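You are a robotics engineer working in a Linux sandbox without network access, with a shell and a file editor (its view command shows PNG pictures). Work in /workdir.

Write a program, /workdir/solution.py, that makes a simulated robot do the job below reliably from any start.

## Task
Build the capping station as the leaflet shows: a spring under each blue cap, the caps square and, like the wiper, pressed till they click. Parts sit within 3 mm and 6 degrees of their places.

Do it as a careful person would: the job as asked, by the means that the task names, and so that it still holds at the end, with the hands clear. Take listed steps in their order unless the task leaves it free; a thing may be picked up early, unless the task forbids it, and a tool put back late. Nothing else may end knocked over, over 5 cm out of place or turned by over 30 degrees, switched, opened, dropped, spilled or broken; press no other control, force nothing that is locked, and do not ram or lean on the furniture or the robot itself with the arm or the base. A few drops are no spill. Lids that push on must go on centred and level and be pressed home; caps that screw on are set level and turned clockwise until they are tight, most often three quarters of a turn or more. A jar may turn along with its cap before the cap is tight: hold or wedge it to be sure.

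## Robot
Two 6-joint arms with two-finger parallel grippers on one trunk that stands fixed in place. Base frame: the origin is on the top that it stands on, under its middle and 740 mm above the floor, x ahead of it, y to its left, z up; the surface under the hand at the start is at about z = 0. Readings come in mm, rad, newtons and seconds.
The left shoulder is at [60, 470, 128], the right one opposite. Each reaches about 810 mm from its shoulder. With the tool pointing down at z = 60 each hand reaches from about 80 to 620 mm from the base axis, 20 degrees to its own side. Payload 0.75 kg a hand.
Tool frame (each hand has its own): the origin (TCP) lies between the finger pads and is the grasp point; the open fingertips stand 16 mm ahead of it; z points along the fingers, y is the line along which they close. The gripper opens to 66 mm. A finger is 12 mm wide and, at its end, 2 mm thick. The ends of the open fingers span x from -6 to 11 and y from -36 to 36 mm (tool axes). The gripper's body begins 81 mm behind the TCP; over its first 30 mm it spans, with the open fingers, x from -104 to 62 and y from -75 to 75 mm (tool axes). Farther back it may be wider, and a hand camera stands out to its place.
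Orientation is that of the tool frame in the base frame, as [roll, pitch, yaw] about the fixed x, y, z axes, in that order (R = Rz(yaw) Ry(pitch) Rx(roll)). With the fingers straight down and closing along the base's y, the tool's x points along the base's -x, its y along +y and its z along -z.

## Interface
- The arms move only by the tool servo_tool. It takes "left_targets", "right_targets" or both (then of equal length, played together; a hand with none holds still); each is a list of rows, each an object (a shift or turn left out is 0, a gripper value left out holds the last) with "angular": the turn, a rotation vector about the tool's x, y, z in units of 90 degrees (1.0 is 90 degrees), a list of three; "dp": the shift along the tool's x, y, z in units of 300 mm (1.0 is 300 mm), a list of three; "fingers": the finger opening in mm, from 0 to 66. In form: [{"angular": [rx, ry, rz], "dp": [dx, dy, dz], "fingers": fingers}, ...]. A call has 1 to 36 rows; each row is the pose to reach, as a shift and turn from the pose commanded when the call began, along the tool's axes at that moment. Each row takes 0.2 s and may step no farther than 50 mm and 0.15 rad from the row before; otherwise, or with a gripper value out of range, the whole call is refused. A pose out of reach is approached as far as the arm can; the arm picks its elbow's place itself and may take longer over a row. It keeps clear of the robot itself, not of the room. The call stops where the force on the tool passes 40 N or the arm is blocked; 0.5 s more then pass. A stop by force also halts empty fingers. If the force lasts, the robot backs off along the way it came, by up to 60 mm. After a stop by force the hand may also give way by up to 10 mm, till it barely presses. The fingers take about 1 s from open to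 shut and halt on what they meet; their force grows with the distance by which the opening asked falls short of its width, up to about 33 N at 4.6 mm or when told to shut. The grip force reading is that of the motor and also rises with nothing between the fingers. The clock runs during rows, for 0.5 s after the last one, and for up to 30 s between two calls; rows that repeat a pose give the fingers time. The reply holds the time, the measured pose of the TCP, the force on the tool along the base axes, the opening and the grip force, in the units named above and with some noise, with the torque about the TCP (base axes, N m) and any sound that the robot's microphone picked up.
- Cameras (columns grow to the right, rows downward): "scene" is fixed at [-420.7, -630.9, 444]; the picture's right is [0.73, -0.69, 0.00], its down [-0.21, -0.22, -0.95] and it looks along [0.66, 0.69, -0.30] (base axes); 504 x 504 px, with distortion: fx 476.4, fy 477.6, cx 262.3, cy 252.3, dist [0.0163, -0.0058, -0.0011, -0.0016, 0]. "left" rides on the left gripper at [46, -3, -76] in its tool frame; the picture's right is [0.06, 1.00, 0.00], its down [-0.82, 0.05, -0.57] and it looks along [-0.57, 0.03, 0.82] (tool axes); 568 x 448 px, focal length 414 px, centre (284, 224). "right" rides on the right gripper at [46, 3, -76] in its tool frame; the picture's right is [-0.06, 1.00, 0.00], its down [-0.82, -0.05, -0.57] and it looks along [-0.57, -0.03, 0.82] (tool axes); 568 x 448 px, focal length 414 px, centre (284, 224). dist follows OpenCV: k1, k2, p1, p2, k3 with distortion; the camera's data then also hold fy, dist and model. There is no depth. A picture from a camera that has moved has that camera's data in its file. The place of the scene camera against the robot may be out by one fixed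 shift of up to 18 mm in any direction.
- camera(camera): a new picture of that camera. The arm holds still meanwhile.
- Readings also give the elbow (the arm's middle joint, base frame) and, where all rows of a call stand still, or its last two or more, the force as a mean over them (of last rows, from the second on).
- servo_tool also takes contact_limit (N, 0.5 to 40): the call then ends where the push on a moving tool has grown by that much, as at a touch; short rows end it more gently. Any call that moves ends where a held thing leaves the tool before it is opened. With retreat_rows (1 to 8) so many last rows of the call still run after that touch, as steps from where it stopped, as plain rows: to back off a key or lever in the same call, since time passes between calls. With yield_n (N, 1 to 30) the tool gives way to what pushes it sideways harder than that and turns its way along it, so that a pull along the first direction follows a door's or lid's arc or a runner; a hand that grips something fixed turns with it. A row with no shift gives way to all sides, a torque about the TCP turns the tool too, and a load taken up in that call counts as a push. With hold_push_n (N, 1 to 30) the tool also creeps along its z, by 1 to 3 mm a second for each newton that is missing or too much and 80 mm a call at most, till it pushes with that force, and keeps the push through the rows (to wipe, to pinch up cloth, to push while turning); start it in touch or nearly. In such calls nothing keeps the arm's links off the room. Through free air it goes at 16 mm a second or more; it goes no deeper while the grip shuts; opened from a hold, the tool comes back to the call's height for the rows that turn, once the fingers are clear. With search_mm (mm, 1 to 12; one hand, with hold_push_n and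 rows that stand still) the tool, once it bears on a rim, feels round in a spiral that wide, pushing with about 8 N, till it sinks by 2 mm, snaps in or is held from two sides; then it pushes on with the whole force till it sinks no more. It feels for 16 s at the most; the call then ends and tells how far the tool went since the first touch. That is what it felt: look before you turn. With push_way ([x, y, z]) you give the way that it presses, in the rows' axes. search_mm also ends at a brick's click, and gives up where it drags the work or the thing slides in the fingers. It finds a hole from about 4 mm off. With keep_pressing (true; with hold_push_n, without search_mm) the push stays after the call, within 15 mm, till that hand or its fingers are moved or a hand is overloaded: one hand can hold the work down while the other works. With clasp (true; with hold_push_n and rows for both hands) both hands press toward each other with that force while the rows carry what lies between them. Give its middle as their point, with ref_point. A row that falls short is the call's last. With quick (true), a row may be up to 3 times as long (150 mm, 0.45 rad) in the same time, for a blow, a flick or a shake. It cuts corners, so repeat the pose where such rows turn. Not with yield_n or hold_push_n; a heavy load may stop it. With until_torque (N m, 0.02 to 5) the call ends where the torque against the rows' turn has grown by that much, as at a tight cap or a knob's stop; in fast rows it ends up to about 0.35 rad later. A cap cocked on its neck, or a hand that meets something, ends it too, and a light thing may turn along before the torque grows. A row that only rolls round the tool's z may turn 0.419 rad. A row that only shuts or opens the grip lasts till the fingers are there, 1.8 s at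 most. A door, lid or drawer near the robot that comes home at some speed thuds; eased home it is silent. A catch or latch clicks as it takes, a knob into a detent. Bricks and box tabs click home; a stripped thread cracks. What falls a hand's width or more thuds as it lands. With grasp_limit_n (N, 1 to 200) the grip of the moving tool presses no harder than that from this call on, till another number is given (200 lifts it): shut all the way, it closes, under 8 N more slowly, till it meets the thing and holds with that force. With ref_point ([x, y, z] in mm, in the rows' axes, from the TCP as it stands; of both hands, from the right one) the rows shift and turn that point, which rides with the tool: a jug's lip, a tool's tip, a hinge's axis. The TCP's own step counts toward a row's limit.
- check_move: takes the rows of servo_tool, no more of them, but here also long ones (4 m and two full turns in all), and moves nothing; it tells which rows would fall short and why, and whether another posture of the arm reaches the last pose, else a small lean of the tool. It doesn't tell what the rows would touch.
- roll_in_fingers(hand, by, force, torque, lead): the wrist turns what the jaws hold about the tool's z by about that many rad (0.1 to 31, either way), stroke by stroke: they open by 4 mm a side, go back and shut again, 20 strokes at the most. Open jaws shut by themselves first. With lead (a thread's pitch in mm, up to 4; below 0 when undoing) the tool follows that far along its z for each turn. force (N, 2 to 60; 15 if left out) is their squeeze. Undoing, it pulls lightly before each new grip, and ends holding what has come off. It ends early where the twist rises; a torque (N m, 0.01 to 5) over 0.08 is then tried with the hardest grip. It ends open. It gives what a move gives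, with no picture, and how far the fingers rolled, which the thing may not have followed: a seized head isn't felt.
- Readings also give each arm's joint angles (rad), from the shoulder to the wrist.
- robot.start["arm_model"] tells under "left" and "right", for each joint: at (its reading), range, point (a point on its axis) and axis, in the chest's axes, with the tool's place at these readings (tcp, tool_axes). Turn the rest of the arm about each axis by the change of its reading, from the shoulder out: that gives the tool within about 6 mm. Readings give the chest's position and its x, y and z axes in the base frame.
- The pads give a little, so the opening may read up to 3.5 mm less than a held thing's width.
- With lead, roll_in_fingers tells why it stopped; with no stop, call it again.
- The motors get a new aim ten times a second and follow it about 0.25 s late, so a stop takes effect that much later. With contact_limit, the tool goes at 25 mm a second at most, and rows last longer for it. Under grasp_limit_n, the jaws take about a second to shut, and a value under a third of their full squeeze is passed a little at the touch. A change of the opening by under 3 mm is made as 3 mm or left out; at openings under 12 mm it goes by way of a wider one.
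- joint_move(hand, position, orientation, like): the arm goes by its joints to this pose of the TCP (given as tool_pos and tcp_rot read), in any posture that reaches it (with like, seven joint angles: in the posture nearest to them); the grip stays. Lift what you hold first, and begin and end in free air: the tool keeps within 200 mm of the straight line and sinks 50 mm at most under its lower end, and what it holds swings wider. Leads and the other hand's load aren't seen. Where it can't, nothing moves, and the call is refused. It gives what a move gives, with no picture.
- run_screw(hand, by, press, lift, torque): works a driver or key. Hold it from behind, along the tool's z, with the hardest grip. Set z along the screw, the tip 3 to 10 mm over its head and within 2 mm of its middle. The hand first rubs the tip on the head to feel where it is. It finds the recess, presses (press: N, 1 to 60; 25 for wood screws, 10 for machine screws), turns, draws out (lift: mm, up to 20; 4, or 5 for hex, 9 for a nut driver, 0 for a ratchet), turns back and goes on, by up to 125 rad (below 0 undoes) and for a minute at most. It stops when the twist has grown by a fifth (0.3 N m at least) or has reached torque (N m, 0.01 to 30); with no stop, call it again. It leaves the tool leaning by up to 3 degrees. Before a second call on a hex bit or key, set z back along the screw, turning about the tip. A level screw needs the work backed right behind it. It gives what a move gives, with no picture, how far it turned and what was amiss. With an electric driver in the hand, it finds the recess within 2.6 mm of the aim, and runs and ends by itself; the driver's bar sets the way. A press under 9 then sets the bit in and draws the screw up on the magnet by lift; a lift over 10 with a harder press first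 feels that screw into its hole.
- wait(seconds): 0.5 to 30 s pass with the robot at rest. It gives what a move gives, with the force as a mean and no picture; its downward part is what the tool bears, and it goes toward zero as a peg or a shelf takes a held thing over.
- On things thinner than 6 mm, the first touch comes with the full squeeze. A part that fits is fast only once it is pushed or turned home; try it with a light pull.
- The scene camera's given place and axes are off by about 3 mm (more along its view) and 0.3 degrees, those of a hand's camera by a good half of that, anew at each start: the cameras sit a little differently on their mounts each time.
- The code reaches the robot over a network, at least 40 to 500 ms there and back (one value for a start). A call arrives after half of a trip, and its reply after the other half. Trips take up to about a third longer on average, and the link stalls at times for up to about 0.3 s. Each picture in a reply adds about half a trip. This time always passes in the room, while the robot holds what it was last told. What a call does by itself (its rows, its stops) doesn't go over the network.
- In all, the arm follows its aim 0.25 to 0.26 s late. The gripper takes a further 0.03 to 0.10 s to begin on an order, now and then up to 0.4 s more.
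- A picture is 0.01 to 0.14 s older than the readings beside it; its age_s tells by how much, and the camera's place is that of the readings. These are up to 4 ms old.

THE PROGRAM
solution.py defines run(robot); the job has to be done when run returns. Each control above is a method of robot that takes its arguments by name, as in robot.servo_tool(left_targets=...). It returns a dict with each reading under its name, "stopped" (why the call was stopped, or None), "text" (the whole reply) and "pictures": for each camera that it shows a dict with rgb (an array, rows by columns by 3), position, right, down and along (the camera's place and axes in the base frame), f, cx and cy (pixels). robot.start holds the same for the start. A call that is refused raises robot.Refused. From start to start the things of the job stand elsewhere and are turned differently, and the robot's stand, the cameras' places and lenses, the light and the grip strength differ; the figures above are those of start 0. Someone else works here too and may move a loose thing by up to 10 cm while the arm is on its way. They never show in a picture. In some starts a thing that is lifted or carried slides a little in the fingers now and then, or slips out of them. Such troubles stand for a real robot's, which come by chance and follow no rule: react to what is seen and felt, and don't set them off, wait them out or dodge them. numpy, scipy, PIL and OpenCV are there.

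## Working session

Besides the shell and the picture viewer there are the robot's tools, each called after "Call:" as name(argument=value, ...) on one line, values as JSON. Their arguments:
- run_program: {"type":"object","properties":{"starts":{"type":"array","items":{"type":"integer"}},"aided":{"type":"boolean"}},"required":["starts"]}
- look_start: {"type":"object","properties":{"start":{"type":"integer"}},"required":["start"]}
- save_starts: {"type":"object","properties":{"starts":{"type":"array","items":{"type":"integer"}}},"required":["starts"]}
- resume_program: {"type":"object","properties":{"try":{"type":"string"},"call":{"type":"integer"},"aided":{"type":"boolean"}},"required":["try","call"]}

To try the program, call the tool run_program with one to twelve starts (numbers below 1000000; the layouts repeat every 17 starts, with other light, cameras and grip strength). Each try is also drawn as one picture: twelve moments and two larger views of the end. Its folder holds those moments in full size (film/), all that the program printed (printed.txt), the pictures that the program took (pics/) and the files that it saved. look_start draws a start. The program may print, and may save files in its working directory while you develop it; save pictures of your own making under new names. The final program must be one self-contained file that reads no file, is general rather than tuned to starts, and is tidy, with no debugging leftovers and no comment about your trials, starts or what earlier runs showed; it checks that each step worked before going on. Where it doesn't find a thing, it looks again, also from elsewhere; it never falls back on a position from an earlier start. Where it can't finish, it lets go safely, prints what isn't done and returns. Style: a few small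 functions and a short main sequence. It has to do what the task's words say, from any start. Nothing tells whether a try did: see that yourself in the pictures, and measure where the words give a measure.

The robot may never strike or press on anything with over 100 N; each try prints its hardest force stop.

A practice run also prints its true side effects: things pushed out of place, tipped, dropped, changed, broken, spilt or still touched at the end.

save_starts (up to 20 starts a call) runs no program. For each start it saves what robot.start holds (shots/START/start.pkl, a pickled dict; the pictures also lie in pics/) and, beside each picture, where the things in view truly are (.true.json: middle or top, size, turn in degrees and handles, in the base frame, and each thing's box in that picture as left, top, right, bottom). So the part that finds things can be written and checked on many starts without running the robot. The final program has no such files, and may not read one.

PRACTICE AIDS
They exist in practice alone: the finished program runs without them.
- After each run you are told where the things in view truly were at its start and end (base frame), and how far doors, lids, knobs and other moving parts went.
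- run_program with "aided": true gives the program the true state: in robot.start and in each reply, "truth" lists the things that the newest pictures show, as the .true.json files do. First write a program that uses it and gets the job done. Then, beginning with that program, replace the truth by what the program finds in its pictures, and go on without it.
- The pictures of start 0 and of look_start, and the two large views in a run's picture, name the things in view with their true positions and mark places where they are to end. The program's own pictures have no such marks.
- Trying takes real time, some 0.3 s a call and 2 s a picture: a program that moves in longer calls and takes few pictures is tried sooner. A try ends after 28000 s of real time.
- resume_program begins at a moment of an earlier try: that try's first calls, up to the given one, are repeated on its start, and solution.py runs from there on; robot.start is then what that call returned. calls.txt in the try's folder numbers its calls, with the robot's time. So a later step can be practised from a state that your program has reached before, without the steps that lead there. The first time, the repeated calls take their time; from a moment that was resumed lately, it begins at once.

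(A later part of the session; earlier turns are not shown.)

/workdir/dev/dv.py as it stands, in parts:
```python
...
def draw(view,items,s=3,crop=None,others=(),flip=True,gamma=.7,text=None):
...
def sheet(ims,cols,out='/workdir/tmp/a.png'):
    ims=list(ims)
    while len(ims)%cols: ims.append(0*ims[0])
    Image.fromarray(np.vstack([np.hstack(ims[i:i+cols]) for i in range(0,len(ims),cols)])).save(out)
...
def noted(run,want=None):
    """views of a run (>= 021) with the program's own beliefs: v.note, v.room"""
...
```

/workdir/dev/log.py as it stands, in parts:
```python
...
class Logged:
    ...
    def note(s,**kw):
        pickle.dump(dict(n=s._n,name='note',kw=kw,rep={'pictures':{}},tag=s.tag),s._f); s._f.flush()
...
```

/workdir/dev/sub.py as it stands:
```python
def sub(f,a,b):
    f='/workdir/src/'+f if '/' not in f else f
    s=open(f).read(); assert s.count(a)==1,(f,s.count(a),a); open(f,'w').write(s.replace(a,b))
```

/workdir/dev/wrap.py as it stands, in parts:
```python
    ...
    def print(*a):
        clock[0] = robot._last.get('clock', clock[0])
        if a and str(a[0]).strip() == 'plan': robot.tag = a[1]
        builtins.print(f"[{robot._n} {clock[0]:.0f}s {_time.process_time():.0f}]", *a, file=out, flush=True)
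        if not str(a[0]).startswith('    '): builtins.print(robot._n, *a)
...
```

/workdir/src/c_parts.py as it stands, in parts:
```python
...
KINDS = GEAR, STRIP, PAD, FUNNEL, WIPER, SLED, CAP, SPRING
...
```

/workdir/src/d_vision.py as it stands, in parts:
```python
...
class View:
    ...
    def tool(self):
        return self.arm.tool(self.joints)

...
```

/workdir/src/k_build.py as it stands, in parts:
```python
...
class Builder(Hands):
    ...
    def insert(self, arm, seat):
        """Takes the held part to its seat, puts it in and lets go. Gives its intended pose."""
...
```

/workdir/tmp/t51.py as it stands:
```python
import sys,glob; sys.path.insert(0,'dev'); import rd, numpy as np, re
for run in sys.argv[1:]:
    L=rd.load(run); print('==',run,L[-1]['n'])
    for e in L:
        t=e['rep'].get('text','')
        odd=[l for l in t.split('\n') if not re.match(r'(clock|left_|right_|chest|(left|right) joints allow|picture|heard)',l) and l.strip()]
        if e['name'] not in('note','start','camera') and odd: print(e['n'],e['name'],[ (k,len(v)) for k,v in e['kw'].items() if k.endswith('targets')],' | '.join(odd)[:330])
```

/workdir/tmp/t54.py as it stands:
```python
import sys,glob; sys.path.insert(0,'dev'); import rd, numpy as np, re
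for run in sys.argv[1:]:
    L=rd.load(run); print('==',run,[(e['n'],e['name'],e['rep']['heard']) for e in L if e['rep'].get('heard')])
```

Call:
run_program(starts=[119,120,123,124,125,126,127,129,130,131], aided=true)

```text
start 119: the program ran to its end; ended at 1281 s after 498 calls; force stops 0; side effects: none; picture: runs/024_start119/film.png
truly, at the start (base frame, mm): lift gear middle [144.0, -7.0, 11.0], turned -115.0 degrees; waste ink pad middle [435.0, 43.0, 17.0], turned -146.0 degrees; cap sled middle [84.0, 102.0, 17.0], turned -99.0 degrees; cap spring middle [264.0, 204.0, 8.0], turned 101.0 degrees; cap spring middle [255.0, -128.0, 8.0], turned -20.0 degrees; cap spring middle [423.0, -57.0, 8.0], turned 28.0 degrees; cap spring middle [365.0, -93.0, 8.0], turned 170.0 degrees; nozzle wiper middle [342.0, 280.0, 16.0], turned 140.0 degrees; nozzle cap middle [288.0, -259.0, 9.0], turned 89.0 degrees; nozzle cap middle [427.0, -114.0, 9.0], turned 60.0 degrees; nozzle cap middle [507.0, -270.0, 9.0], turned 34.0 degrees; nozzle cap middle [222.0, -195.0, 9.0], turned -78.0 degrees; station leaflet middle [619.0, 59.0, 133.0], turned -87.0 degrees; peg strip middle [375.0, -255.0, 8.0], turned -90.0 degrees
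truly, at the end (base frame, mm): lift gear middle [249.0, -19.0, 21.0], turned -101.0 degrees; spittoon funnel middle [284.0, 108.0, 45.0], turned 90.0 degrees; cap sled middle [289.0, -19.0, 36.0], turned -90.0 degrees; cap spring middle [289.0, 17.0, 39.0], turned 78.0 degrees; cap spring middle [289.0, -7.0, 39.0], turned 14.0 degrees; cap spring middle [288.0, -56.0, 39.0], turned 55.0 degrees; cap spring middle [289.0, -32.0, 39.0], turned -149.0 degrees; nozzle wiper middle [285.0, 63.0, 26.0], turned 90.0 degrees; nozzle cap middle [289.0, -55.0, 55.0], turned 90.0 degrees; nozzle cap middle [289.0, -7.0, 55.0], turned 90.0 degrees; nozzle cap middle [289.0, 17.0, 55.0], turned 90.0 degrees; nozzle cap middle [289.0, -31.0, 55.0], turned -90.0 degrees; peg strip middle [375.0, -255.0, 8.0], turned -90.0 degrees
178 Trying again: the pad cannot be put down as it is held
494 The capping station is built.

start 120: the program ran to its end; ended at 1398 s after 514 calls; force stops 0; side effects: none; picture: runs/024_start120/film.png
truly, at the start (base frame, mm): lift gear middle [414.0, -32.0, 11.0], turned 115.0 degrees; waste ink pad middle [105.0, 26.0, 17.0], turned 138.0 degrees; spittoon funnel middle [398.0, 265.0, 15.0], turned 72.0 degrees; cap sled middle [211.0, 279.0, 17.0], turned -176.0 degrees; cap spring middle [341.0, 54.0, 14.0], turned -75.0 degrees; cap spring middle [286.0, -245.0, 8.0], turned -51.0 degrees; cap spring middle [96.0, -183.0, 8.0], turned 66.0 degrees; cap spring middle [164.0, -101.0, 8.0], turned -95.0 degrees; nozzle wiper middle [436.0, 411.0, 16.0], turned 81.0 degrees; nozzle cap middle [236.0, -278.0, 9.0], turned 61.0 degrees; nozzle cap middle [42.0, -260.0, 9.0], turned 116.0 degrees; nozzle cap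 middle [459.0, 142.0, 9.0], turned -58.0 degrees; nozzle cap middle [320.0, -164.0, 9.0], turned -41.0 degrees; peg strip middle [375.0, -255.0, 8.0], turned -90.0 degrees; station leaflet middle [614.0, -77.0, 133.0], turned -91.0 degrees
truly, at the end (base frame, mm): lift gear middle [249.0, -19.0, 21.0], turned 130.0 degrees; spittoon funnel middle [284.0, 107.0, 45.0], turned 90.0 degrees; cap sled middle [289.0, -19.0, 36.0], turned 90.0 degrees; cap spring middle [290.0, -31.0, 39.0], turned 54.0 degrees; cap spring middle [290.0, 17.0, 39.0], turned 29.0 degrees; cap spring middle [290.0, -7.0, 39.0], turned 96.0 degrees; cap spring middle [290.0, -55.0, 39.0], turned 176.0 degrees; nozzle wiper middle [285.0, 63.0, 26.0], turned -90.0 degrees; nozzle cap middle [289.0, -7.0, 55.0], turned 90.0 degrees; nozzle cap middle [289.0, -31.0, 55.0], turned 90.0 degrees; nozzle cap middle [289.0, 17.0, 55.0], turned -90.0 degrees; nozzle cap middle [289.0, -55.0, 55.0], turned -89.0 degrees; peg strip middle [375.0, -255.0, 8.0], turned -90.0 degrees
144 Trying again: the spring or something beside it has moved
510 The capping station is built.

start 123: the program ran to its end; ended at 1219 s after 498 calls; force stops 0; side effects: none; picture: runs/024_start123/film.png
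truly, at the start (base frame, mm): lift gear middle [265.0, -149.0, 11.0], turned -72.0 degrees; waste ink pad middle [440.0, 111.0, 17.0], turned 161.0 degrees; spittoon funnel middle [178.0, 331.0, 15.0], turned -172.0 degrees; cap sled middle [429.0, 315.0, 17.0], turned -144.0 degrees; cap spring middle [481.0, -70.0, 8.0], turned -162.0 degrees; cap spring middle [205.0, -131.0, 8.0], turned 93.0 degrees; cap spring middle [291.0, -280.0, 8.0], turned 11.0 degrees; cap spring middle [482.0, -185.0, 8.0], turned 165.0 degrees; nozzle wiper middle [363.0, 206.0, 16.0], turned -61.0 degrees; nozzle cap middle [50.0, -75.0, 9.0], turned -90.0 degrees; nozzle cap middle [441.0, -260.0, 9.0], turned 151.0 degrees; nozzle cap middle [355.0, -427.0, 9.0], turned 40.0 degrees; nozzle cap middle [318.0, -335.0, 9.0], turned -18.0 degrees; peg strip middle [375.0, -255.0, 8.0], turned -90.0 degrees; station leaflet middle [615.0, 0.0, 133.0], turned -92.0 degrees
truly, at the end (base frame, mm): lift gear middle [249.0, -19.0, 21.0], turned -56.0 degrees; spittoon funnel middle [284.0, 107.0, 45.0], turned -90.0 degrees; cap sled middle [289.0, -19.0, 36.0], turned 90.0 degrees; cap spring middle [289.0, -56.0, 39.0], turned 133.0 degrees; cap spring middle [289.0, -8.0, 39.0], turned 20.0 degrees; cap spring middle [290.0, 16.0, 39.0], turned -39.0 degrees; nozzle wiper middle [285.0, 63.0, 26.0], turned -90.0 degrees; nozzle cap middle [289.0, -55.0, 55.0], turned -90.0 degrees; nozzle cap middle [289.0, -31.0, 55.0], turned -89.0 degrees; nozzle cap middle [289.0, 17.0, 55.0], turned 91.0 degrees; nozzle cap middle [289.0, -7.0, 55.0], turned 91.0 degrees; peg strip middle [375.0, -255.0, 8.0], turned -90.0 degrees
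444 Trying again: a pose was out of reach
494 The capping station is built.

start 124: the program ran to its end; ended at 1748 s after 659 calls; force stops 0; side effects: none; picture: runs/024_start124/film.png
truly, at the start (base frame, mm): lift gear middle [190.0, -238.0, 11.0], turned 53.0 degrees; waste ink pad middle [254.0, 335.0, 17.0], turned 121.0 degrees; spittoon funnel middle [264.0, 508.0, 15.0], turned 169.0 degrees; cap sled middle [356.0, 405.0, 17.0], turned -92.0 degrees; cap spring middle [237.0, -89.0, 8.0], turned 58.0 degrees; cap spring middle [213.0, 91.0, 18.0], turned -144.0 degrees; cap spring middle [60.0, -244.0, 8.0], turned -124.0 degrees; cap spring middle [77.0, -349.0, 8.0], turned -162.0 degrees; nozzle wiper middle [318.0, 214.0, 16.0], turned -174.0 degrees; nozzle cap middle [282.0, 95.0, 9.0], turned 125.0 degrees; nozzle cap middle [413.0, -170.0, 9.0], turned 171.0 degrees; nozzle cap middle [351.0, -18.0, 9.0], turned -1.0 degrees; nozzle cap middle [414.0, -234.0, 9.0], turned 71.0 degrees; peg strip middle [275.0, -205.0, 8.0], turned -90.0 degrees; station leaflet middle [535.0, 147.0, 133.0], turned -90.0 degrees
truly, at the end (base frame, mm): lift gear middle [149.0, 31.0, 21.0], turned 73.0 degrees; spittoon funnel middle [184.0, 157.0, 45.0], turned 90.0 degrees; cap sled middle [189.0, 31.0, 36.0], turned 90.0 degrees; cap spring middle [189.0, 19.0, 39.0], turned 97.0 degrees; cap spring middle [189.0, 66.0, 39.0], turned 111.0 degrees; cap spring middle [188.0, 42.0, 39.0], turned -170.0 degrees; cap spring middle [188.0, -6.0, 39.0], turned 115.0 degrees; nozzle wiper middle [185.0, 113.0, 26.0], turned 90.0 degrees; nozzle cap middle [189.0, 67.0, 55.0], turned 90.0 degrees; nozzle cap middle [189.0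, 19.0, 55.0], turned -90.0 degrees; nozzle cap middle [189.0, -5.0, 55.0], turned 91.0 degrees; nozzle cap middle [189.0, 43.0, 55.0], turned 90.0 degrees; peg strip middle [275.0, -205.0, 8.0], turned -90.0 degrees; station leaflet middle [535.0, 147.0, 133.0], turned -90.0 degrees
218 Trying again: the funnel or something beside it has moved
239 Trying again: the funnel or something beside it has moved
340 Trying again: the sled cannot be put down as it is held
356 Trying again: the sled or something beside it has moved
447 Trying again: the spring or something beside it has moved
655 The capping station is built.

start 125: the program ran to its end; ended at 1486 s after 569 calls; force stops 0; side effects: none; picture: runs/024_start125/film.png
truly, at the start (base frame, mm): lift gear middle [415.0, -85.0, 11.0], turned 157.0 degrees; waste ink pad middle [413.0, 62.0, 17.0], turned 133.0 degrees; spittoon funnel middle [93.0, 63.0, 15.0], turned -34.0 degrees; cap sled middle [377.0, 270.0, 17.0], turned 70.0 degrees; cap spring middle [487.0, -206.0, 8.0], turned 29.0 degrees; cap spring middle [199.0, 8.0, 6.0], turned 95.0 degrees; cap spring middle [217.0, -136.0, 14.0], turned 33.0 degrees; cap spring middle [395.0, -170.0, 8.0], turned 11.0 degrees; nozzle wiper middle [286.0, 185.0, 16.0], turned -40.0 degrees; nozzle cap middle [225.0, -261.0, 9.0], turned -62.0 degrees; nozzle cap middle [279.0, -306.0, 9.0], turned 101.0 degrees; nozzle cap middle [326.0, -386.0, 9.0], turned 116.0 degrees; nozzle cap middle [140.0, -325.0, 9.0], turned 132.0 degrees; peg strip middle [375.0, -305.0, 8.0], turned -90.0 degrees; station leaflet middle [624.0, 22.0, 133.0], turned -91.0 degrees
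truly, at the end (base frame, mm): lift gear middle [249.0, -69.0, 21.0], turned 160.0 degrees; waste ink pad middle [285.0, 57.0, 27.0], turned 90.0 degrees; spittoon funnel middle [285.0, 57.0, 45.0], turned -90.0 degrees; cap sled middle [289.0, -69.0, 36.0], turned -90.0 degrees; cap spring middle [289.0, -105.0, 39.0], turned -5.0 degrees; cap spring middle [289.0, -58.0, 39.0], turned 38.0 degrees; cap spring middle [289.0, -33.0, 39.0], turned 53.0 degrees; nozzle wiper middle [285.0, 13.0, 26.0], turned -90.0 degrees; nozzle cap middle [289.0, -57.0, 55.0], turned -90.0 degrees; nozzle cap middle [289.0, -33.0, 55.0], turned 90.0 degrees; nozzle cap middle [289.0, -81.0, 55.0], turned -90.0 degrees; nozzle cap middle [289.0, -105.0, 55.0], turned 90.0 degrees; peg strip middle [375.0, -305.0, 8.0], turned -90.0 degrees
564 The capping station is built.

start 126: the program ran to its end; ended at 1215 s after 459 calls; force stops 0; side effects: none; picture: runs/024_start126/film.png
truly, at the start (base frame, mm): lift gear middle [383.0, -100.0, 11.0], turned -87.0 degrees; waste ink pad middle [133.0, 317.0, 17.0], turned -163.0 degrees; spittoon funnel middle [79.0, 208.0, 15.0], turned -62.0 degrees; cap sled middle [503.0, 300.0, 17.0], turned -158.0 degrees; cap spring middle [207.0, 5.0, 8.0], turned -55.0 degrees; cap spring middle [353.0, -32.0, 8.0], turned 141.0 degrees; cap spring middle [310.0, -150.0, 8.0], turned -166.0 degrees; nozzle wiper middle [348.0, 303.0, 16.0], turned -47.0 degrees; nozzle cap middle [188.0, -194.0, 9.0], turned 125.0 degrees; nozzle cap middle [244.0, -347.0, 9.0], turned 87.0 degrees; nozzle cap middle [381.0, 92.0, 9.0], turned -12.0 degrees; nozzle cap middle [221.0, -287.0, 9.0], turned -154.0 degrees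; station leaflet middle [540.0, -96.0, 133.0], turned -83.0 degrees; peg strip middle [375.0, -255.0, 8.0], turned -90.0 degrees
truly, at the end (base frame, mm): lift gear middle [249.0, -19.0, 21.0], turned -96.0 degrees; spittoon funnel middle [285.0, 107.0, 45.0], turned 90.0 degrees; cap sled middle [289.0, -19.0, 36.0], turned 90.0 degrees; cap spring middle [289.0, -54.0, 39.0], turned -37.0 degrees; cap spring middle [288.0, -31.0, 39.0], turned 19.0 degrees; cap spring middle [289.0, -6.0, 39.0], turned -149.0 degrees; nozzle wiper middle [285.0, 63.0, 26.0], turned -90.0 degrees; nozzle cap middle [289.0, -55.0, 55.0], turned 90.0 degrees; nozzle cap middle [289.0, -31.0, 55.0], turned 90.0 degrees; nozzle cap middle [289.0, 17.0, 55.0], turned 89.0 degrees; nozzle cap middle [289.0, -7.0, 55.0], turned 90.0 degrees; peg strip middle [375.0, -255.0, 8.0], turned -90.0 degrees; station leaflet middle [540.0, -96.0, 133.0], turned -83.0 degrees
455 The capping station is built.

start 127: the program ran to its end; ended at 1203 s after 463 calls; force stops 0; side effects: none; picture: runs/024_start127/film.png
truly, at the start (base frame, mm): lift gear middle [146.0, -164.0, 11.0], turned 4.0 degrees; waste ink pad middle [409.0, 185.0, 17.0], turned -13.0 degrees; spittoon funnel middle [88.0, 167.0, 15.0], turned -118.0 degrees; cap sled middle [423.0, 31.0, 17.0], turned 51.0 degrees; cap spring middle [556.0, -325.0, 8.0], turned -9.0 degrees; cap spring middle [322.0, -306.0, 8.0], turned -13.0 degrees; cap spring middle [196.0, -387.0, 8.0], turned -77.0 degrees; nozzle wiper middle [422.0, 262.0, 16.0], turned -125.0 degrees; nozzle cap middle [335.0, -449.0, 9.0], turned -91.0 degrees; nozzle cap middle [283.0, -175.0, 9.0], turned -179.0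 degrees; nozzle cap middle [467.0, -133.0, 9.0], turned 153.0 degrees; nozzle cap middle [90.0, -332.0, 9.0], turned -23.0 degrees; peg strip middle [375.0, -255.0, 8.0], turned -90.0 degrees; station leaflet middle [617.0, 45.0, 133.0], turned -94.0 degrees
truly, at the end (base frame, mm): lift gear middle [249.0, -19.0, 21.0], turned 7.0 degrees; waste ink pad middle [285.0, 107.0, 27.0], turned 90.0 degrees; spittoon funnel middle [285.0, 107.0, 45.0], turned -90.0 degrees; cap sled middle [289.0, -19.0, 36.0], turned -90.0 degrees; cap spring middle [289.0, -30.0, 39.0], turned 36.0 degrees; nozzle wiper middle [285.0, 63.0, 26.0], turned 90.0 degrees; nozzle cap middle [289.0, -7.0, 55.0], turned -90.0 degrees; nozzle cap middle [289.0, 17.0, 55.0], turned -90.0 degrees; nozzle cap middle [289.0, -31.0, 55.0], turned 90.0 degrees; nozzle cap middle [90.0, -332.0, 9.0], turned -23.0 degrees; peg strip middle [375.0, -255.0, 8.0], turned -90.0 degrees
244 Trying again: the sled or something beside it has moved
459 Not finished: there is no way to take the cap. Still to be fitted: cap

start 129: the program ran to its end; ended at 1541 s after 575 calls; force stops 0; side effects: none; picture: runs/024_start129/film.png
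truly, at the start (base frame, mm): lift gear middle [154.0, 7.0, 11.0], turned -141.0 degrees; waste ink pad middle [333.0, 298.0, 17.0], turned -82.0 degrees; cap sled middle [423.0, 401.0, 17.0], turned 143.0 degrees; cap spring middle [387.0, 43.0, 8.0], turned 64.0 degrees; cap spring middle [273.0, -229.0, 8.0], turned 65.0 degrees; cap spring middle [401.0, -265.0, 6.0], turned -141.0 degrees; nozzle wiper middle [443.0, 34.0, 16.0], turned -172.0 degrees; nozzle cap middle [317.0, -381.0, 9.0], turned -83.0 degrees; nozzle cap middle [231.0, -101.0, 9.0], turned -29.0 degrees; nozzle cap middle [402.0, 131.0, 9.0], turned 75.0 degrees; nozzle cap middle [218.0, -297.0, 9.0], turned -85.0 degrees; peg strip middle [394.0, -209.0, 8.0], turned -55.0 degrees; station leaflet middle [603.0, 99.0, 133.0], turned -86.0 degrees
truly, at the end (base frame, mm): lift gear middle [249.0, 31.0, 21.0], turned -156.0 degrees; spittoon funnel middle [284.0, 158.0, 45.0], turned -90.0 degrees; cap sled middle [289.0, 31.0, 36.0], turned 90.0 degrees; cap spring middle [289.0, 19.0, 39.0], turned -172.0 degrees; cap spring middle [289.0, -5.0, 39.0], turned -173.0 degrees; cap spring middle [289.0, 42.0, 39.0], turned 92.0 degrees; nozzle wiper middle [285.0, 113.0, 26.0], turned -90.0 degrees; nozzle cap middle [289.0, 19.0, 55.0], turned -90.0 degrees; nozzle cap middle [289.0, -5.0, 55.0], turned -90.0 degrees; nozzle cap middle [289.0, 67.0, 55.0], turned 90.0 degrees; nozzle cap middle [289.0, 43.0, 55.0], turned -89.0 degrees; peg strip middle [394.0, -209.0, 8.0], turned -55.0 degrees
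192 Trying again: the funnel or something beside it has moved
571 The capping station is built.

start 130: the program ran to its end; ended at 1499 s after 534 calls; force stops 0; side effects: none; picture: runs/024_start130/film.png
truly, at the start (base frame, mm): lift gear middle [192.0, -230.0, 11.0], turned -20.0 degrees; waste ink pad middle [212.0, 214.0, 17.0], turned 172.0 degrees; spittoon funnel middle [408.0, 426.0, 15.0], turned 13.0 degrees; cap sled middle [389.0, 262.0, 17.0], turned -85.0 degrees; cap spring middle [382.0, 42.0, 8.0], turned -17.0 degrees; cap spring middle [320.0, -163.0, 8.0], turned 40.0 degrees; cap spring middle [427.0, -404.0, 8.0], turned -175.0 degrees; cap spring middle [286.0, -41.0, 18.0], turned -131.0 degrees; nozzle wiper middle [200.0, 393.0, 16.0], turned 69.0 degrees; nozzle cap middle [203.0, -400.0, 9.0], turned -125.0 degrees; nozzle cap middle [288.0, -234.0, 9.0], turned -20.0 degrees; nozzle cap middle [271.0, -354.0, 9.0], turned -173.0 degrees; nozzle cap middle [246.0, -199.0, 9.0], turned -176.0 degrees; peg strip middle [375.0, -255.0, 8.0], turned -90.0 degrees
truly, at the end (base frame, mm): lift gear middle [249.0, -19.0, 21.0], turned -14.0 degrees; waste ink pad middle [285.0, 107.0, 27.0], turned -90.0 degrees; spittoon funnel middle [284.0, 108.0, 45.0], turned 90.0 degrees; cap sled middle [289.0, -19.0, 36.0], turned -90.0 degrees; cap spring middle [289.0, -55.0, 39.0], turned 129.0 degrees; cap spring middle [289.0, -7.0, 39.0], turned 100.0 degrees; cap spring middle [289.0, -31.0, 39.0], turned -71.0 degrees; cap spring middle [288.0, 17.0, 39.0], turned -80.0 degrees; nozzle wiper middle [285.0, 63.0, 26.0], turned -90.0 degrees; nozzle cap middle [289.0, -55.0, 55.0], turned 90.0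 degrees; nozzle cap middle [289.0, -31.0, 55.0], turned 90.0 degrees; nozzle cap middle [289.0, 17.0, 55.0], turned -90.0 degrees; nozzle cap middle [289.0, -7.0, 55.0], turned 90.0 degrees; peg strip middle [375.0, -255.0, 8.0], turned -90.0 degrees
529 The capping station is built.

start 131: the program ran to its end; ended at 1243 s after 472 calls; force stops 0; side effects: none; picture: runs/024_start131/film.png
truly, at the start (base frame, mm): lift gear middle [302.0, -234.0, 11.0], turned -107.0 degrees; waste ink pad middle [128.0, 286.0, 17.0], turned -131.0 degrees; spittoon funnel middle [81.0, 178.0, 15.0], turned 120.0 degrees; cap sled middle [435.0, 149.0, 17.0], turned 88.0 degrees; cap spring middle [245.0, -158.0, 8.0], turned 114.0 degrees; cap spring middle [278.0, -75.0, 8.0], turned -167.0 degrees; cap spring middle [368.0, -396.0, 8.0], turned 32.0 degrees; cap spring middle [421.0, -33.0, 8.0], turned 158.0 degrees; nozzle wiper middle [458.0, 273.0, 16.0], turned -75.0 degrees; nozzle cap middle [448.0, -96.0, 9.0], turned 49.0 degrees; nozzle cap middle [250.0, -116.0, 9.0], turned -26.0 degrees; nozzle cap middle [377.0, 114.0, 9.0], turned 161.0 degrees; nozzle cap middle [366.0, -86.0, 9.0], turned 80.0 degrees; peg strip middle [375.0, -205.0, 8.0], turned -90.0 degrees; station leaflet middle [601.0, 70.0, 133.0], turned -91.0 degrees
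truly, at the end (base frame, mm): lift gear middle [249.0, 31.0, 21.0], turned -84.0 degrees; spittoon funnel middle [285.0, 157.0, 45.0], turned -90.0 degrees; cap sled middle [289.0, 31.0, 36.0], turned 90.0 degrees; cap spring middle [288.0, 18.0, 39.0], turned 141.0 degrees; cap spring middle [288.0, 42.0, 39.0], turned 57.0 degrees; cap spring middle [288.0, -6.0, 39.0], turned -155.0 degrees; nozzle wiper middle [285.0, 113.0, 26.0], turned -90.0 degrees; nozzle cap middle [289.0, 43.0, 55.0], turned -90.0 degrees; nozzle cap middle [289.0, 19.0, 55.0], turned 90.0 degrees; nozzle cap middle [289.0, 67.0, 55.0], turned 90.0 degrees; nozzle cap middle [289.0, -5.0, 55.0], turned -90.0 degrees; peg strip middle [375.0, -205.0, 8.0], turned -90.0 degrees
410 Trying again: the cap or something beside it has moved
468 The capping station is built.
```

```bash
cd /workdir
grep -h peak runs/024*/debug.txt; python tmp/t51.py 024_start119 024_start120 024_start123 024_start124 024_start125 024_start126 024_start127 024_start129 024_start130 024_start131 | cut -c1-220; python tmp/t54.py 024_start1{19,20,23,24,25,26,27,29,30,31} | cut -c1-250
```

```text
[499 1281s 103]     peak MB 274
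[515 1398s 116]     peak MB 271
[499 1219s 114]     peak MB 275
[660 1748s 189]     peak MB 274
[570 1486s 122]     peak MB 273
[460 1215s 101]     peak MB 269
[464 1202s 103]     peak MB 273
[576 1541s 121]     peak MB 267
[535 1499s 107]     peak MB 272
[473 1243s 96]     peak MB 269
== 024_start119 498
== 024_start120 514
165 servo_tool [('left_targets', 26)] stopped in row 26 (left hand): the force on the tool changed by as much as was asked; the commanded pose now lies on the row's line, as far along as the tool got
== 024_start123 498
443 servo_tool [('right_targets', 16)] right hand out of reach, approached as far as the arm can: row 9 (row 9: the arm would meet the robot's body; short by 3.0 mm and 0.0 rad)
== 024_start124 659
527 servo_tool [('right_targets', 27)] stopped in row 27 (right hand): the force on the tool changed by as much as was asked; the commanded pose now lies on the row's line, as far along as the tool got
== 024_start125 569
529 servo_tool [('right_targets', 26)] stopped in row 24 (right hand): the force on the tool changed by as much as was asked; the commanded pose now lies on the row's line, as far along as the tool got
== 024_start126 459
== 024_start127 463
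== 024_start129 575
== 024_start130 534
246 servo_tool [('left_targets', 27)] stopped in row 25 (left hand): the force on the tool changed by as much as was asked; the commanded pose now lies on the row's line, as far along as the tool got
== 024_start131 472
== 024_start119 [(271, 'servo_tool', 'snap'), (422, 'servo_tool', 'snap'), (443, 'servo_tool', 'snap'), (468, 'servo_tool', 'snap'), (488, 'servo_tool', 'snap')]
== 024_start120 [(274, 'servo_tool', 'snap'), (434, 'servo_tool', 'snap'), (459, 'servo_tool', 'snap'), (483, 'servo_tool', 'snap'), (504, 'servo_tool', 'snap')]
== 024_start123 [(230, 'servo_tool', 'snap'), (387, 'servo_tool', 'snap'), (411, 'servo_tool', 'snap'), (432, 'servo_tool', 'snap'), (488, 'servo_tool', 'snap')]
== 024_start124 [(287, 'servo_tool', 'snap'), (580, 'servo_tool', 'snap'), (603, 'servo_tool', 'snap'), (625, 'servo_tool', 'snap'), (649, 'servo_tool', 'snap')]
== 024_start125 [(253, 'servo_tool', 'snap'), (462, 'servo_tool', 'snap'), (491, 'servo_tool', 'snap'), (512, 'servo_tool', 'snap'), (558, 'servo_tool', 'snap')]
== 024_start126 [(230, 'servo_tool', 'snap'), (382, 'servo_tool', 'snap'), (405, 'servo_tool', 'snap'), (428, 'servo_tool', 'snap'), (449, 'servo_tool', 'snap')]
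== 024_start127 [(231, 'servo_tool', 'snap'), (406, 'servo_tool', 'snap'), (429, 'servo_tool', 'snap'), (453, 'servo_tool', 'snap')]
== 024_start129 [(246, 'servo_tool', 'snap'), (490, 'servo_tool', 'snap'), (517, 'servo_tool', 'snap'), (543, 'servo_tool', 'snap'), (565, 'servo_tool', 'snap')]
== 024_start130 [(281, 'servo_tool', 'snap'), (449, 'servo_tool', 'snap'), (471, 'servo_tool', 'snap'), (496, 'servo_tool', 'snap'), (523, 'servo_tool', 'snap')]
== 024_start131 [(209, 'servo_tool', 'snap'), (366, 'servo_tool', 'snap'), (394, 'servo_tool', 'snap'), (438, 'servo_tool', 'snap'), (462, 'servo_tool', 'snap')]
```

```bash
cd /workdir; d(){ grep -v "is it" runs/$1/debug.txt | cut -c1-150 | awk -F'[][ ]' -v a=$2 -v b=$3 '$2>=a && $2<=b'; echo; }; d 024_start119 165 185; d 024_start123 432 460;  d 024_start124 205 245 | grep -v settle;  d 024_start124 325 372| grep -v settle
```

```text
[165 488s 64]     settle [ 0.41 -1.61  2.36] [-0.96 -2.63 -4.56 -0.38  1.32  0.33] [ 0.72 -2.38 -2.02 -1.96  1.7  -0.34]
[166 491s 64]     settle [0.53 0.46 1.28] [ 2.26 -4.43  2.18 -1.19 -1.   -1.99] [ 1.1  -1.33 -0.19 -1.81  1.17 -0.47]
[167 493s 64]     settle [-0.71  0.46  0.34] [-2.21 -0.71 -0.16  2.63  3.74 -2.08] [ 0.2   0.44 -1.06 -1.34  1.57  0.33]
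[168 496s 64]     settle [0.55 0.34 0.61] [ 2.05  0.17 -2.48 -1.01  3.69  1.61] [ 1.08  0.73 -1.   -2.39  0.08  1.16]
[169 498s 64]     down 15.0 [ 1.12  0.06 17.31] 5.3 False
[170 500s 64]     down 10.5 [ 3.83  0.53 12.5 ] 5.0 False
[171 502s 64]     down 6.0 [4.85 1.27 9.  ] 7.6 False
[172 508s 64]     stir 2.5 [4.58 1.43 6.38] 4.8 False
[173 510s 64]     down 1.5 [4.32 1.82 6.17] 9.3 False
[174 515s 64]     stir 2.5 [3.11 2.35 4.53] 6.0 False
[175 521s 64]     stir 4.5 [2.76 0.36 2.39] 7.2 False
[176 523s 64]     down -3 [2.22 1.02 0.95] 8.6 False
[177 523s 64]     in hand 0.92 [  3.54   0.04  -7.34  -0.06 -20.74  -0.15] 0.15 36.0
[178 527s 64] Trying again: the pad cannot be put down as it is held
[183 527s 65]     in hand 0.94 [ 0.68 -0.02  0.05  0.01 -1.17  0.18] 0.92 35.6

[432 1063s 105]     in hand 0.88 [ 0.15  0.03 -0.4  -0.16 -0.1  -0.02] 0.88 26.9
[433 1065s 105]     press 13 [283.97 -27.89  67.81] 17.0 True
[438 1065s 105]     check 0.94 [ 0.22  0.31 -0.5   0.18  0.16  0.18]
[438 1065s 106]     plan cap False right [ 45.19 -73.06   0.  ] 18 36 4.8 30
[440 1065s 106]     see cap 0.8 [-0.52  0.03 -0.13 -0.04 -0.05  0.27]
[441 1084s 107]     settle [ 1.24 -0.1   0.18] [-2.56 -2.27  2.21 -0.76 -2.7  -5.34] [ 2.45 -2.72  2.4  -2.05  0.23  1.43]
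[442 1087s 107]     settle [-0.45 -0.32  0.48] [ 1.03 -3.9   4.04  0.71 -3.53 -2.01] [ 3.48 -1.81  1.51 -1.74  1.31  3.57]
[443 1087s 107]     see cap 0.78 [-0.58  0.1  -0.3  -0.04 -0.06 -0.2 ]
[444 1090s 107] Trying again: a pose was out of reach
[447 1096s 108]     plan cap False right [ 44.1  -72.93  -0.44] 18 36 5.6 33
[451 1096s 108]     see cap 0.91 [ 0.77  0.1   0.06  0.03 -0.03 -0.13]
[452 1111s 108]     settle [-0.23 -0.32 -0.01] [ 2.07 -2.4   2.05 -3.24 -2.94 -1.7 ] [ 3.48 -1.81  1.51 -1.74  1.31  3.57]
[453 1111s 108]     see cap 0.85 [0.57 0.27 0.63 0.07 0.11 0.14]
[456 1117s 109]     at grasp [-0.19  0.01 -0.24 -0.1   0.18  0.19] opening 17.1
[459 1117s 110]     in hand 0.99 [0.03 0.22 0.3  0.09 2.87 0.24] 0.92 17.1

[205 592s 72]     down 1.5 [-0.59 -0.95  1.16] 1.5 False
[206 593s 72]     down -3 [-0.12 -1.2  -0.34] 9.8 False
[207 593s 73]     in hand 0.84 [ 0.22  0.08 -0.76 -0.18  0.48 -0.08] 0.84 35.7
[212 593s 73]     check 0.91 [-0.44 -0.2   0.17  0.37  0.18  0.  ]
[212 593s 73]     plan funnel True left [262.16 507.94   0.  ] 47 65 1.6 0
[214 593s 73]     see funnel 0.97 [0.05 0.34 0.09 0.14 0.15 0.04]
[214 593s 73]     strays [Hint(colour=((-0.08, -0.14, 0.12), (0.1, 0.04, 9)), spot=array([327.56, 508.91,  10.  ]), size=72.3949966430664)]
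[218 593s 80]     inspected sled 0.68 [326.92 504.86  16.95] [0. 0. 1.] 2
[218 593s 80] Trying again: the funnel or something beside it has moved
[226 593s 83]     inspected funnel 0.89 [261.98 508.16  14.55] [-0. -0.  1.] 2
[226 593s 83]     plan funnel True left [261.98 508.16   0.  ] 47 65 1.7 0
[229 593s 83]     see funnel 0.92 [ 0.02  0.16 -0.03  0.08 -0.17  0.  ]
[229 593s 83]     strays [Hint(colour=((-0.08, -0.14, 0.12), (0.1, 0.04, 9)), spot=array([306.36, 428.46,  10.  ]), size=34.991905212402344)]
[233 593s 89]     inspected sled 0.41 [310.36 434.95  16.95] [ 0. -0.  1.] 2
[236 593s 100]     inspected pad 0.42 [310.77 440.69  27.95] [-1.  0. -0.] 3
[239 593s 116]     inspected sled 0.37 [310.41 435.02  16.95] [ 0. -0.  1.] 4
[239 593s 116]     nothing at [306.36 428.46  10.  ]
[239 593s 116] Trying again: the funnel or something beside it has moved

[326 914s 132]     in hand 0.67 [ 0.08 -0.02 -0.12  0.06 -0.29  0.02] 0.67 39.1
[326 914s 132]     station 0.87 [ 0.09  0.49 -0.59  0.03 -0.04  0.1 ]
[331 938s 132]     down 15.0 [ 0.92  0.04 15.34] 4.7 False
[332 939s 132]     down 10.5 [ 1.32 -0.71 11.86] 4.5 False
[333 941s 132]     down 6.0 [ 1.35 -0.8   6.76] 4.1 False
[334 943s 132]     down 1.5 [ 0.86 -0.66  3.26] 4.6 False
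[335 945s 132]     down -3 [ 1.29 -2.53  3.1 ] 10.4 False
[336 950s 132]     stir 2.5 [ 2.14 -3.89  2.62] 8.9 False
[337 956s 132]     stir 4.5 [ 2.47 -3.66  2.62] 8.7 False
[340 956s 134]     in hand 0.52 [-2.42 -5.43 -2.02 -0.14 22.44 -0.71] 0.32 39.1
[340 956s 134] Trying again: the sled cannot be put down as it is held
[345 956s 135]     in hand 0.68 [-1.83 -2.23  2.89  1.23 -0.05  0.72] 0.6 39.1
[348 956s 137]     in hand 0.72 [-0.22  0.27  0.47 -0.38  0.05  0.42] 0.7 39.1
[353 1003s 137]     plan sled True left [354.02 405.55   0.  ] 40 58 2.1 0
[356 1003s 137]     see sled 0.1 [-3.88 -3.2  -0.1  -0.02 -0.02  0.26]
[356 1003s 137]     strays []
[356 1003s 137] Trying again: the sled or something beside it has moved
```

```bash
cd /workdir; cat > tmp/t58.py <<'E'
# pictures between two calls with the program's beliefs drawn in
import sys; sys.path.insert(0,'dev'); from dv import *
run=sys.argv[1]; ns=[tuple(map(int,s.split('-'))) for s in sys.argv[2].split(',')]; name=sys.argv[3]
V=noted(run,lambda e:any(r[0]<=e['n']<=r[-1] for r in ns)); ims=[]; kinds={k.name:k for k in KINDS}
for v in V:
    h=v.note['held']; items=[(kinds[h[0]].shape,v.tool@h[1])] if h and v.note['hand']==v.arm.hand else []
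    items+=[(p.shape,p.pose) for p in v.room.parts if p.kind.name==name and not(h and h[0]==name)]
    print(v.n,v.note['by'],v.arm.hand,round(v.opening,1),[(t['centre'],t['yaw'],t['tilt'],t['foot_top_z']) for t in (v.truth or []) if name in t['name']][:4])
    ims.append(draw(v,items,1,text=str(v.n),gamma=.8) if items else np.ascontiguousarray(v.rgb[::-1,::-1]))
sheet(ims,3)
E
python tmp/t58.py 024_start124 213-217,228,315-340 sled
```

```text
213 see left 65.6 [([323.0, 481.0, 17.0], -103.0, 0, [0.0, 34.0])]
215 looks left 65.6 [([323.0, 481.0, 17.0], -103.0, 0, [0.0, 34.0])]
217 looks left 65.6 [([323.0, 481.0, 17.0], -103.0, 0, [0.0, 34.0])]
228 see left 65.6 [([323.0, 481.0, 17.0], -103.0, 0, [0.0, 34.0])]
315 hover left 39.1 [([189.0, 55.0, 72.0], 90.0, 0, [54.0, 89.0])]
322 insert left 39.1 [([190.0, 49.0, 45.0], 90.0, 18, [10.0, 80.0])]
325 hover left 39.1 [([190.0, 57.0, 72.0], 90.0, 0, [55.0, 89.0])]
339 hover left 39.1 [([189.0, 54.0, 77.0], 89.0, 19, [40.0, 113.0])]
```

View /workdir/tmp/a.png

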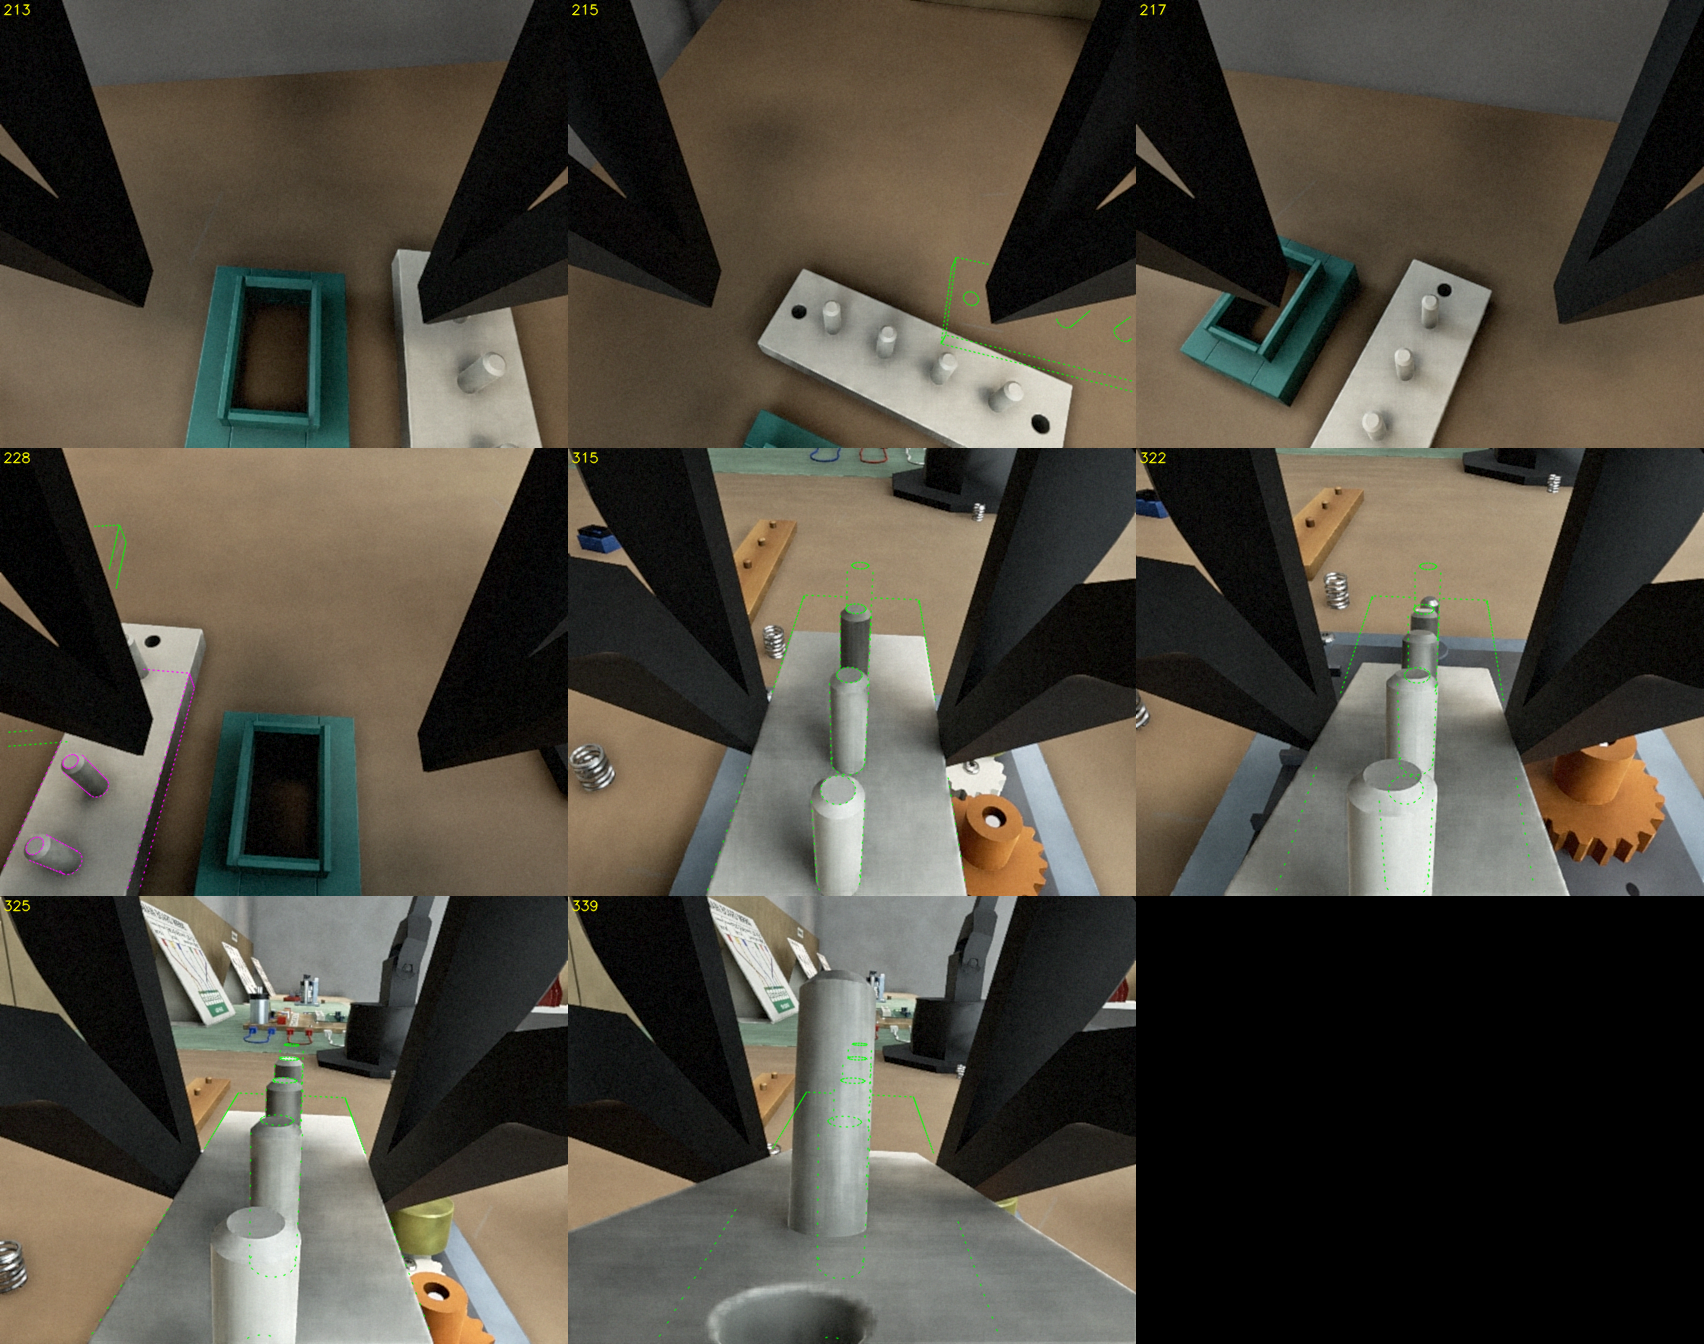

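```bash
cd /workdir; grep -v "is it" runs/024_start119/debug.txt | cut -c1-150 | awk -F'[][ ]' '$2>=148 && $2<=166'; python tmp/t58.py 024_start119 150-183 pad
```

```text
[152 446s 62]     check 0.95 [-0.31 -0.4   0.   -0.09  0.17  2.44]
[152 446s 62]     plan pad True left [431.57  41.89   0.  ] 40 58 1.5 0
[154 446s 62]     see pad 0.99 [ 0.04  0.32 -0.11 -0.03 -0.07 -0.04]
[155 462s 63]     settle [-0.73 -0.67 -0.73] [-1.98  2.04 -1.43  0.68  0.63 -5.95] [-0.3  -1.13  0.05 -0.6   0.68 -1.72]
[156 465s 63]     settle [-0.41  0.9  -2.58] [-0.56  1.09  6.6   2.72 -3.2   2.49] [ 0.5  -1.94  0.62 -0.88  0.42  0.66]
[157 468s 63]     settle [-0.16  0.93 -0.64] [ 1.44 -2.2   6.34 -1.56 -2.24  2.85] [ 0.72 -2.38 -2.02 -1.96  1.7  -0.34]
[158 468s 63]     see pad 0.97 [ 0.17  0.07 -0.08 -0.05  0.   -0.05]
[161 476s 63]     at grasp [ 0.37 -0.3   0.92 -0.21 -0.09  0.03] opening 35.8
[164 476s 64]     in hand 0.91 [-0.1  -0.14 -0.54  0.11  0.48 -0.12] 0.91 35.6
[164 476s 64]     station 0.88 [ 0.72  0.08 -0.11 -0.04 -0.01 -0.01]
[165 488s 64]     settle [ 0.41 -1.61  2.36] [-0.96 -2.63 -4.56 -0.38  1.32  0.33] [ 0.72 -2.38 -2.02 -1.96  1.7  -0.34]
[166 491s 64]     settle [0.53 0.46 1.28] [ 2.26 -4.43  2.18 -1.19 -1.   -1.99] [ 1.1  -1.33 -0.19 -1.81  1.17 -0.47]
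151 seated left 65.6 [([435.0, 43.0, 17.0], -146.0, 0, [0.0, 34.0])]
153 see left 57.6 [([435.0, 43.0, 17.0], -146.0, 0, [0.0, 34.0])]
157 see left 57.6 [([435.0, 43.0, 17.0], -146.0, 0, [0.0, 34.0])]
163 hover left 35.6 [([285.0, 105.0, 67.0], -90.0, 0, [49.0, 84.0])]
176 insert left 36.0 [([284.0, 106.0, 36.0], -90.0, 22, [10.0, 62.0])]
182 hover left 35.6 [([140.0, -43.0, 60.0], -90.0, 1, [43.0, 78.0])]
```

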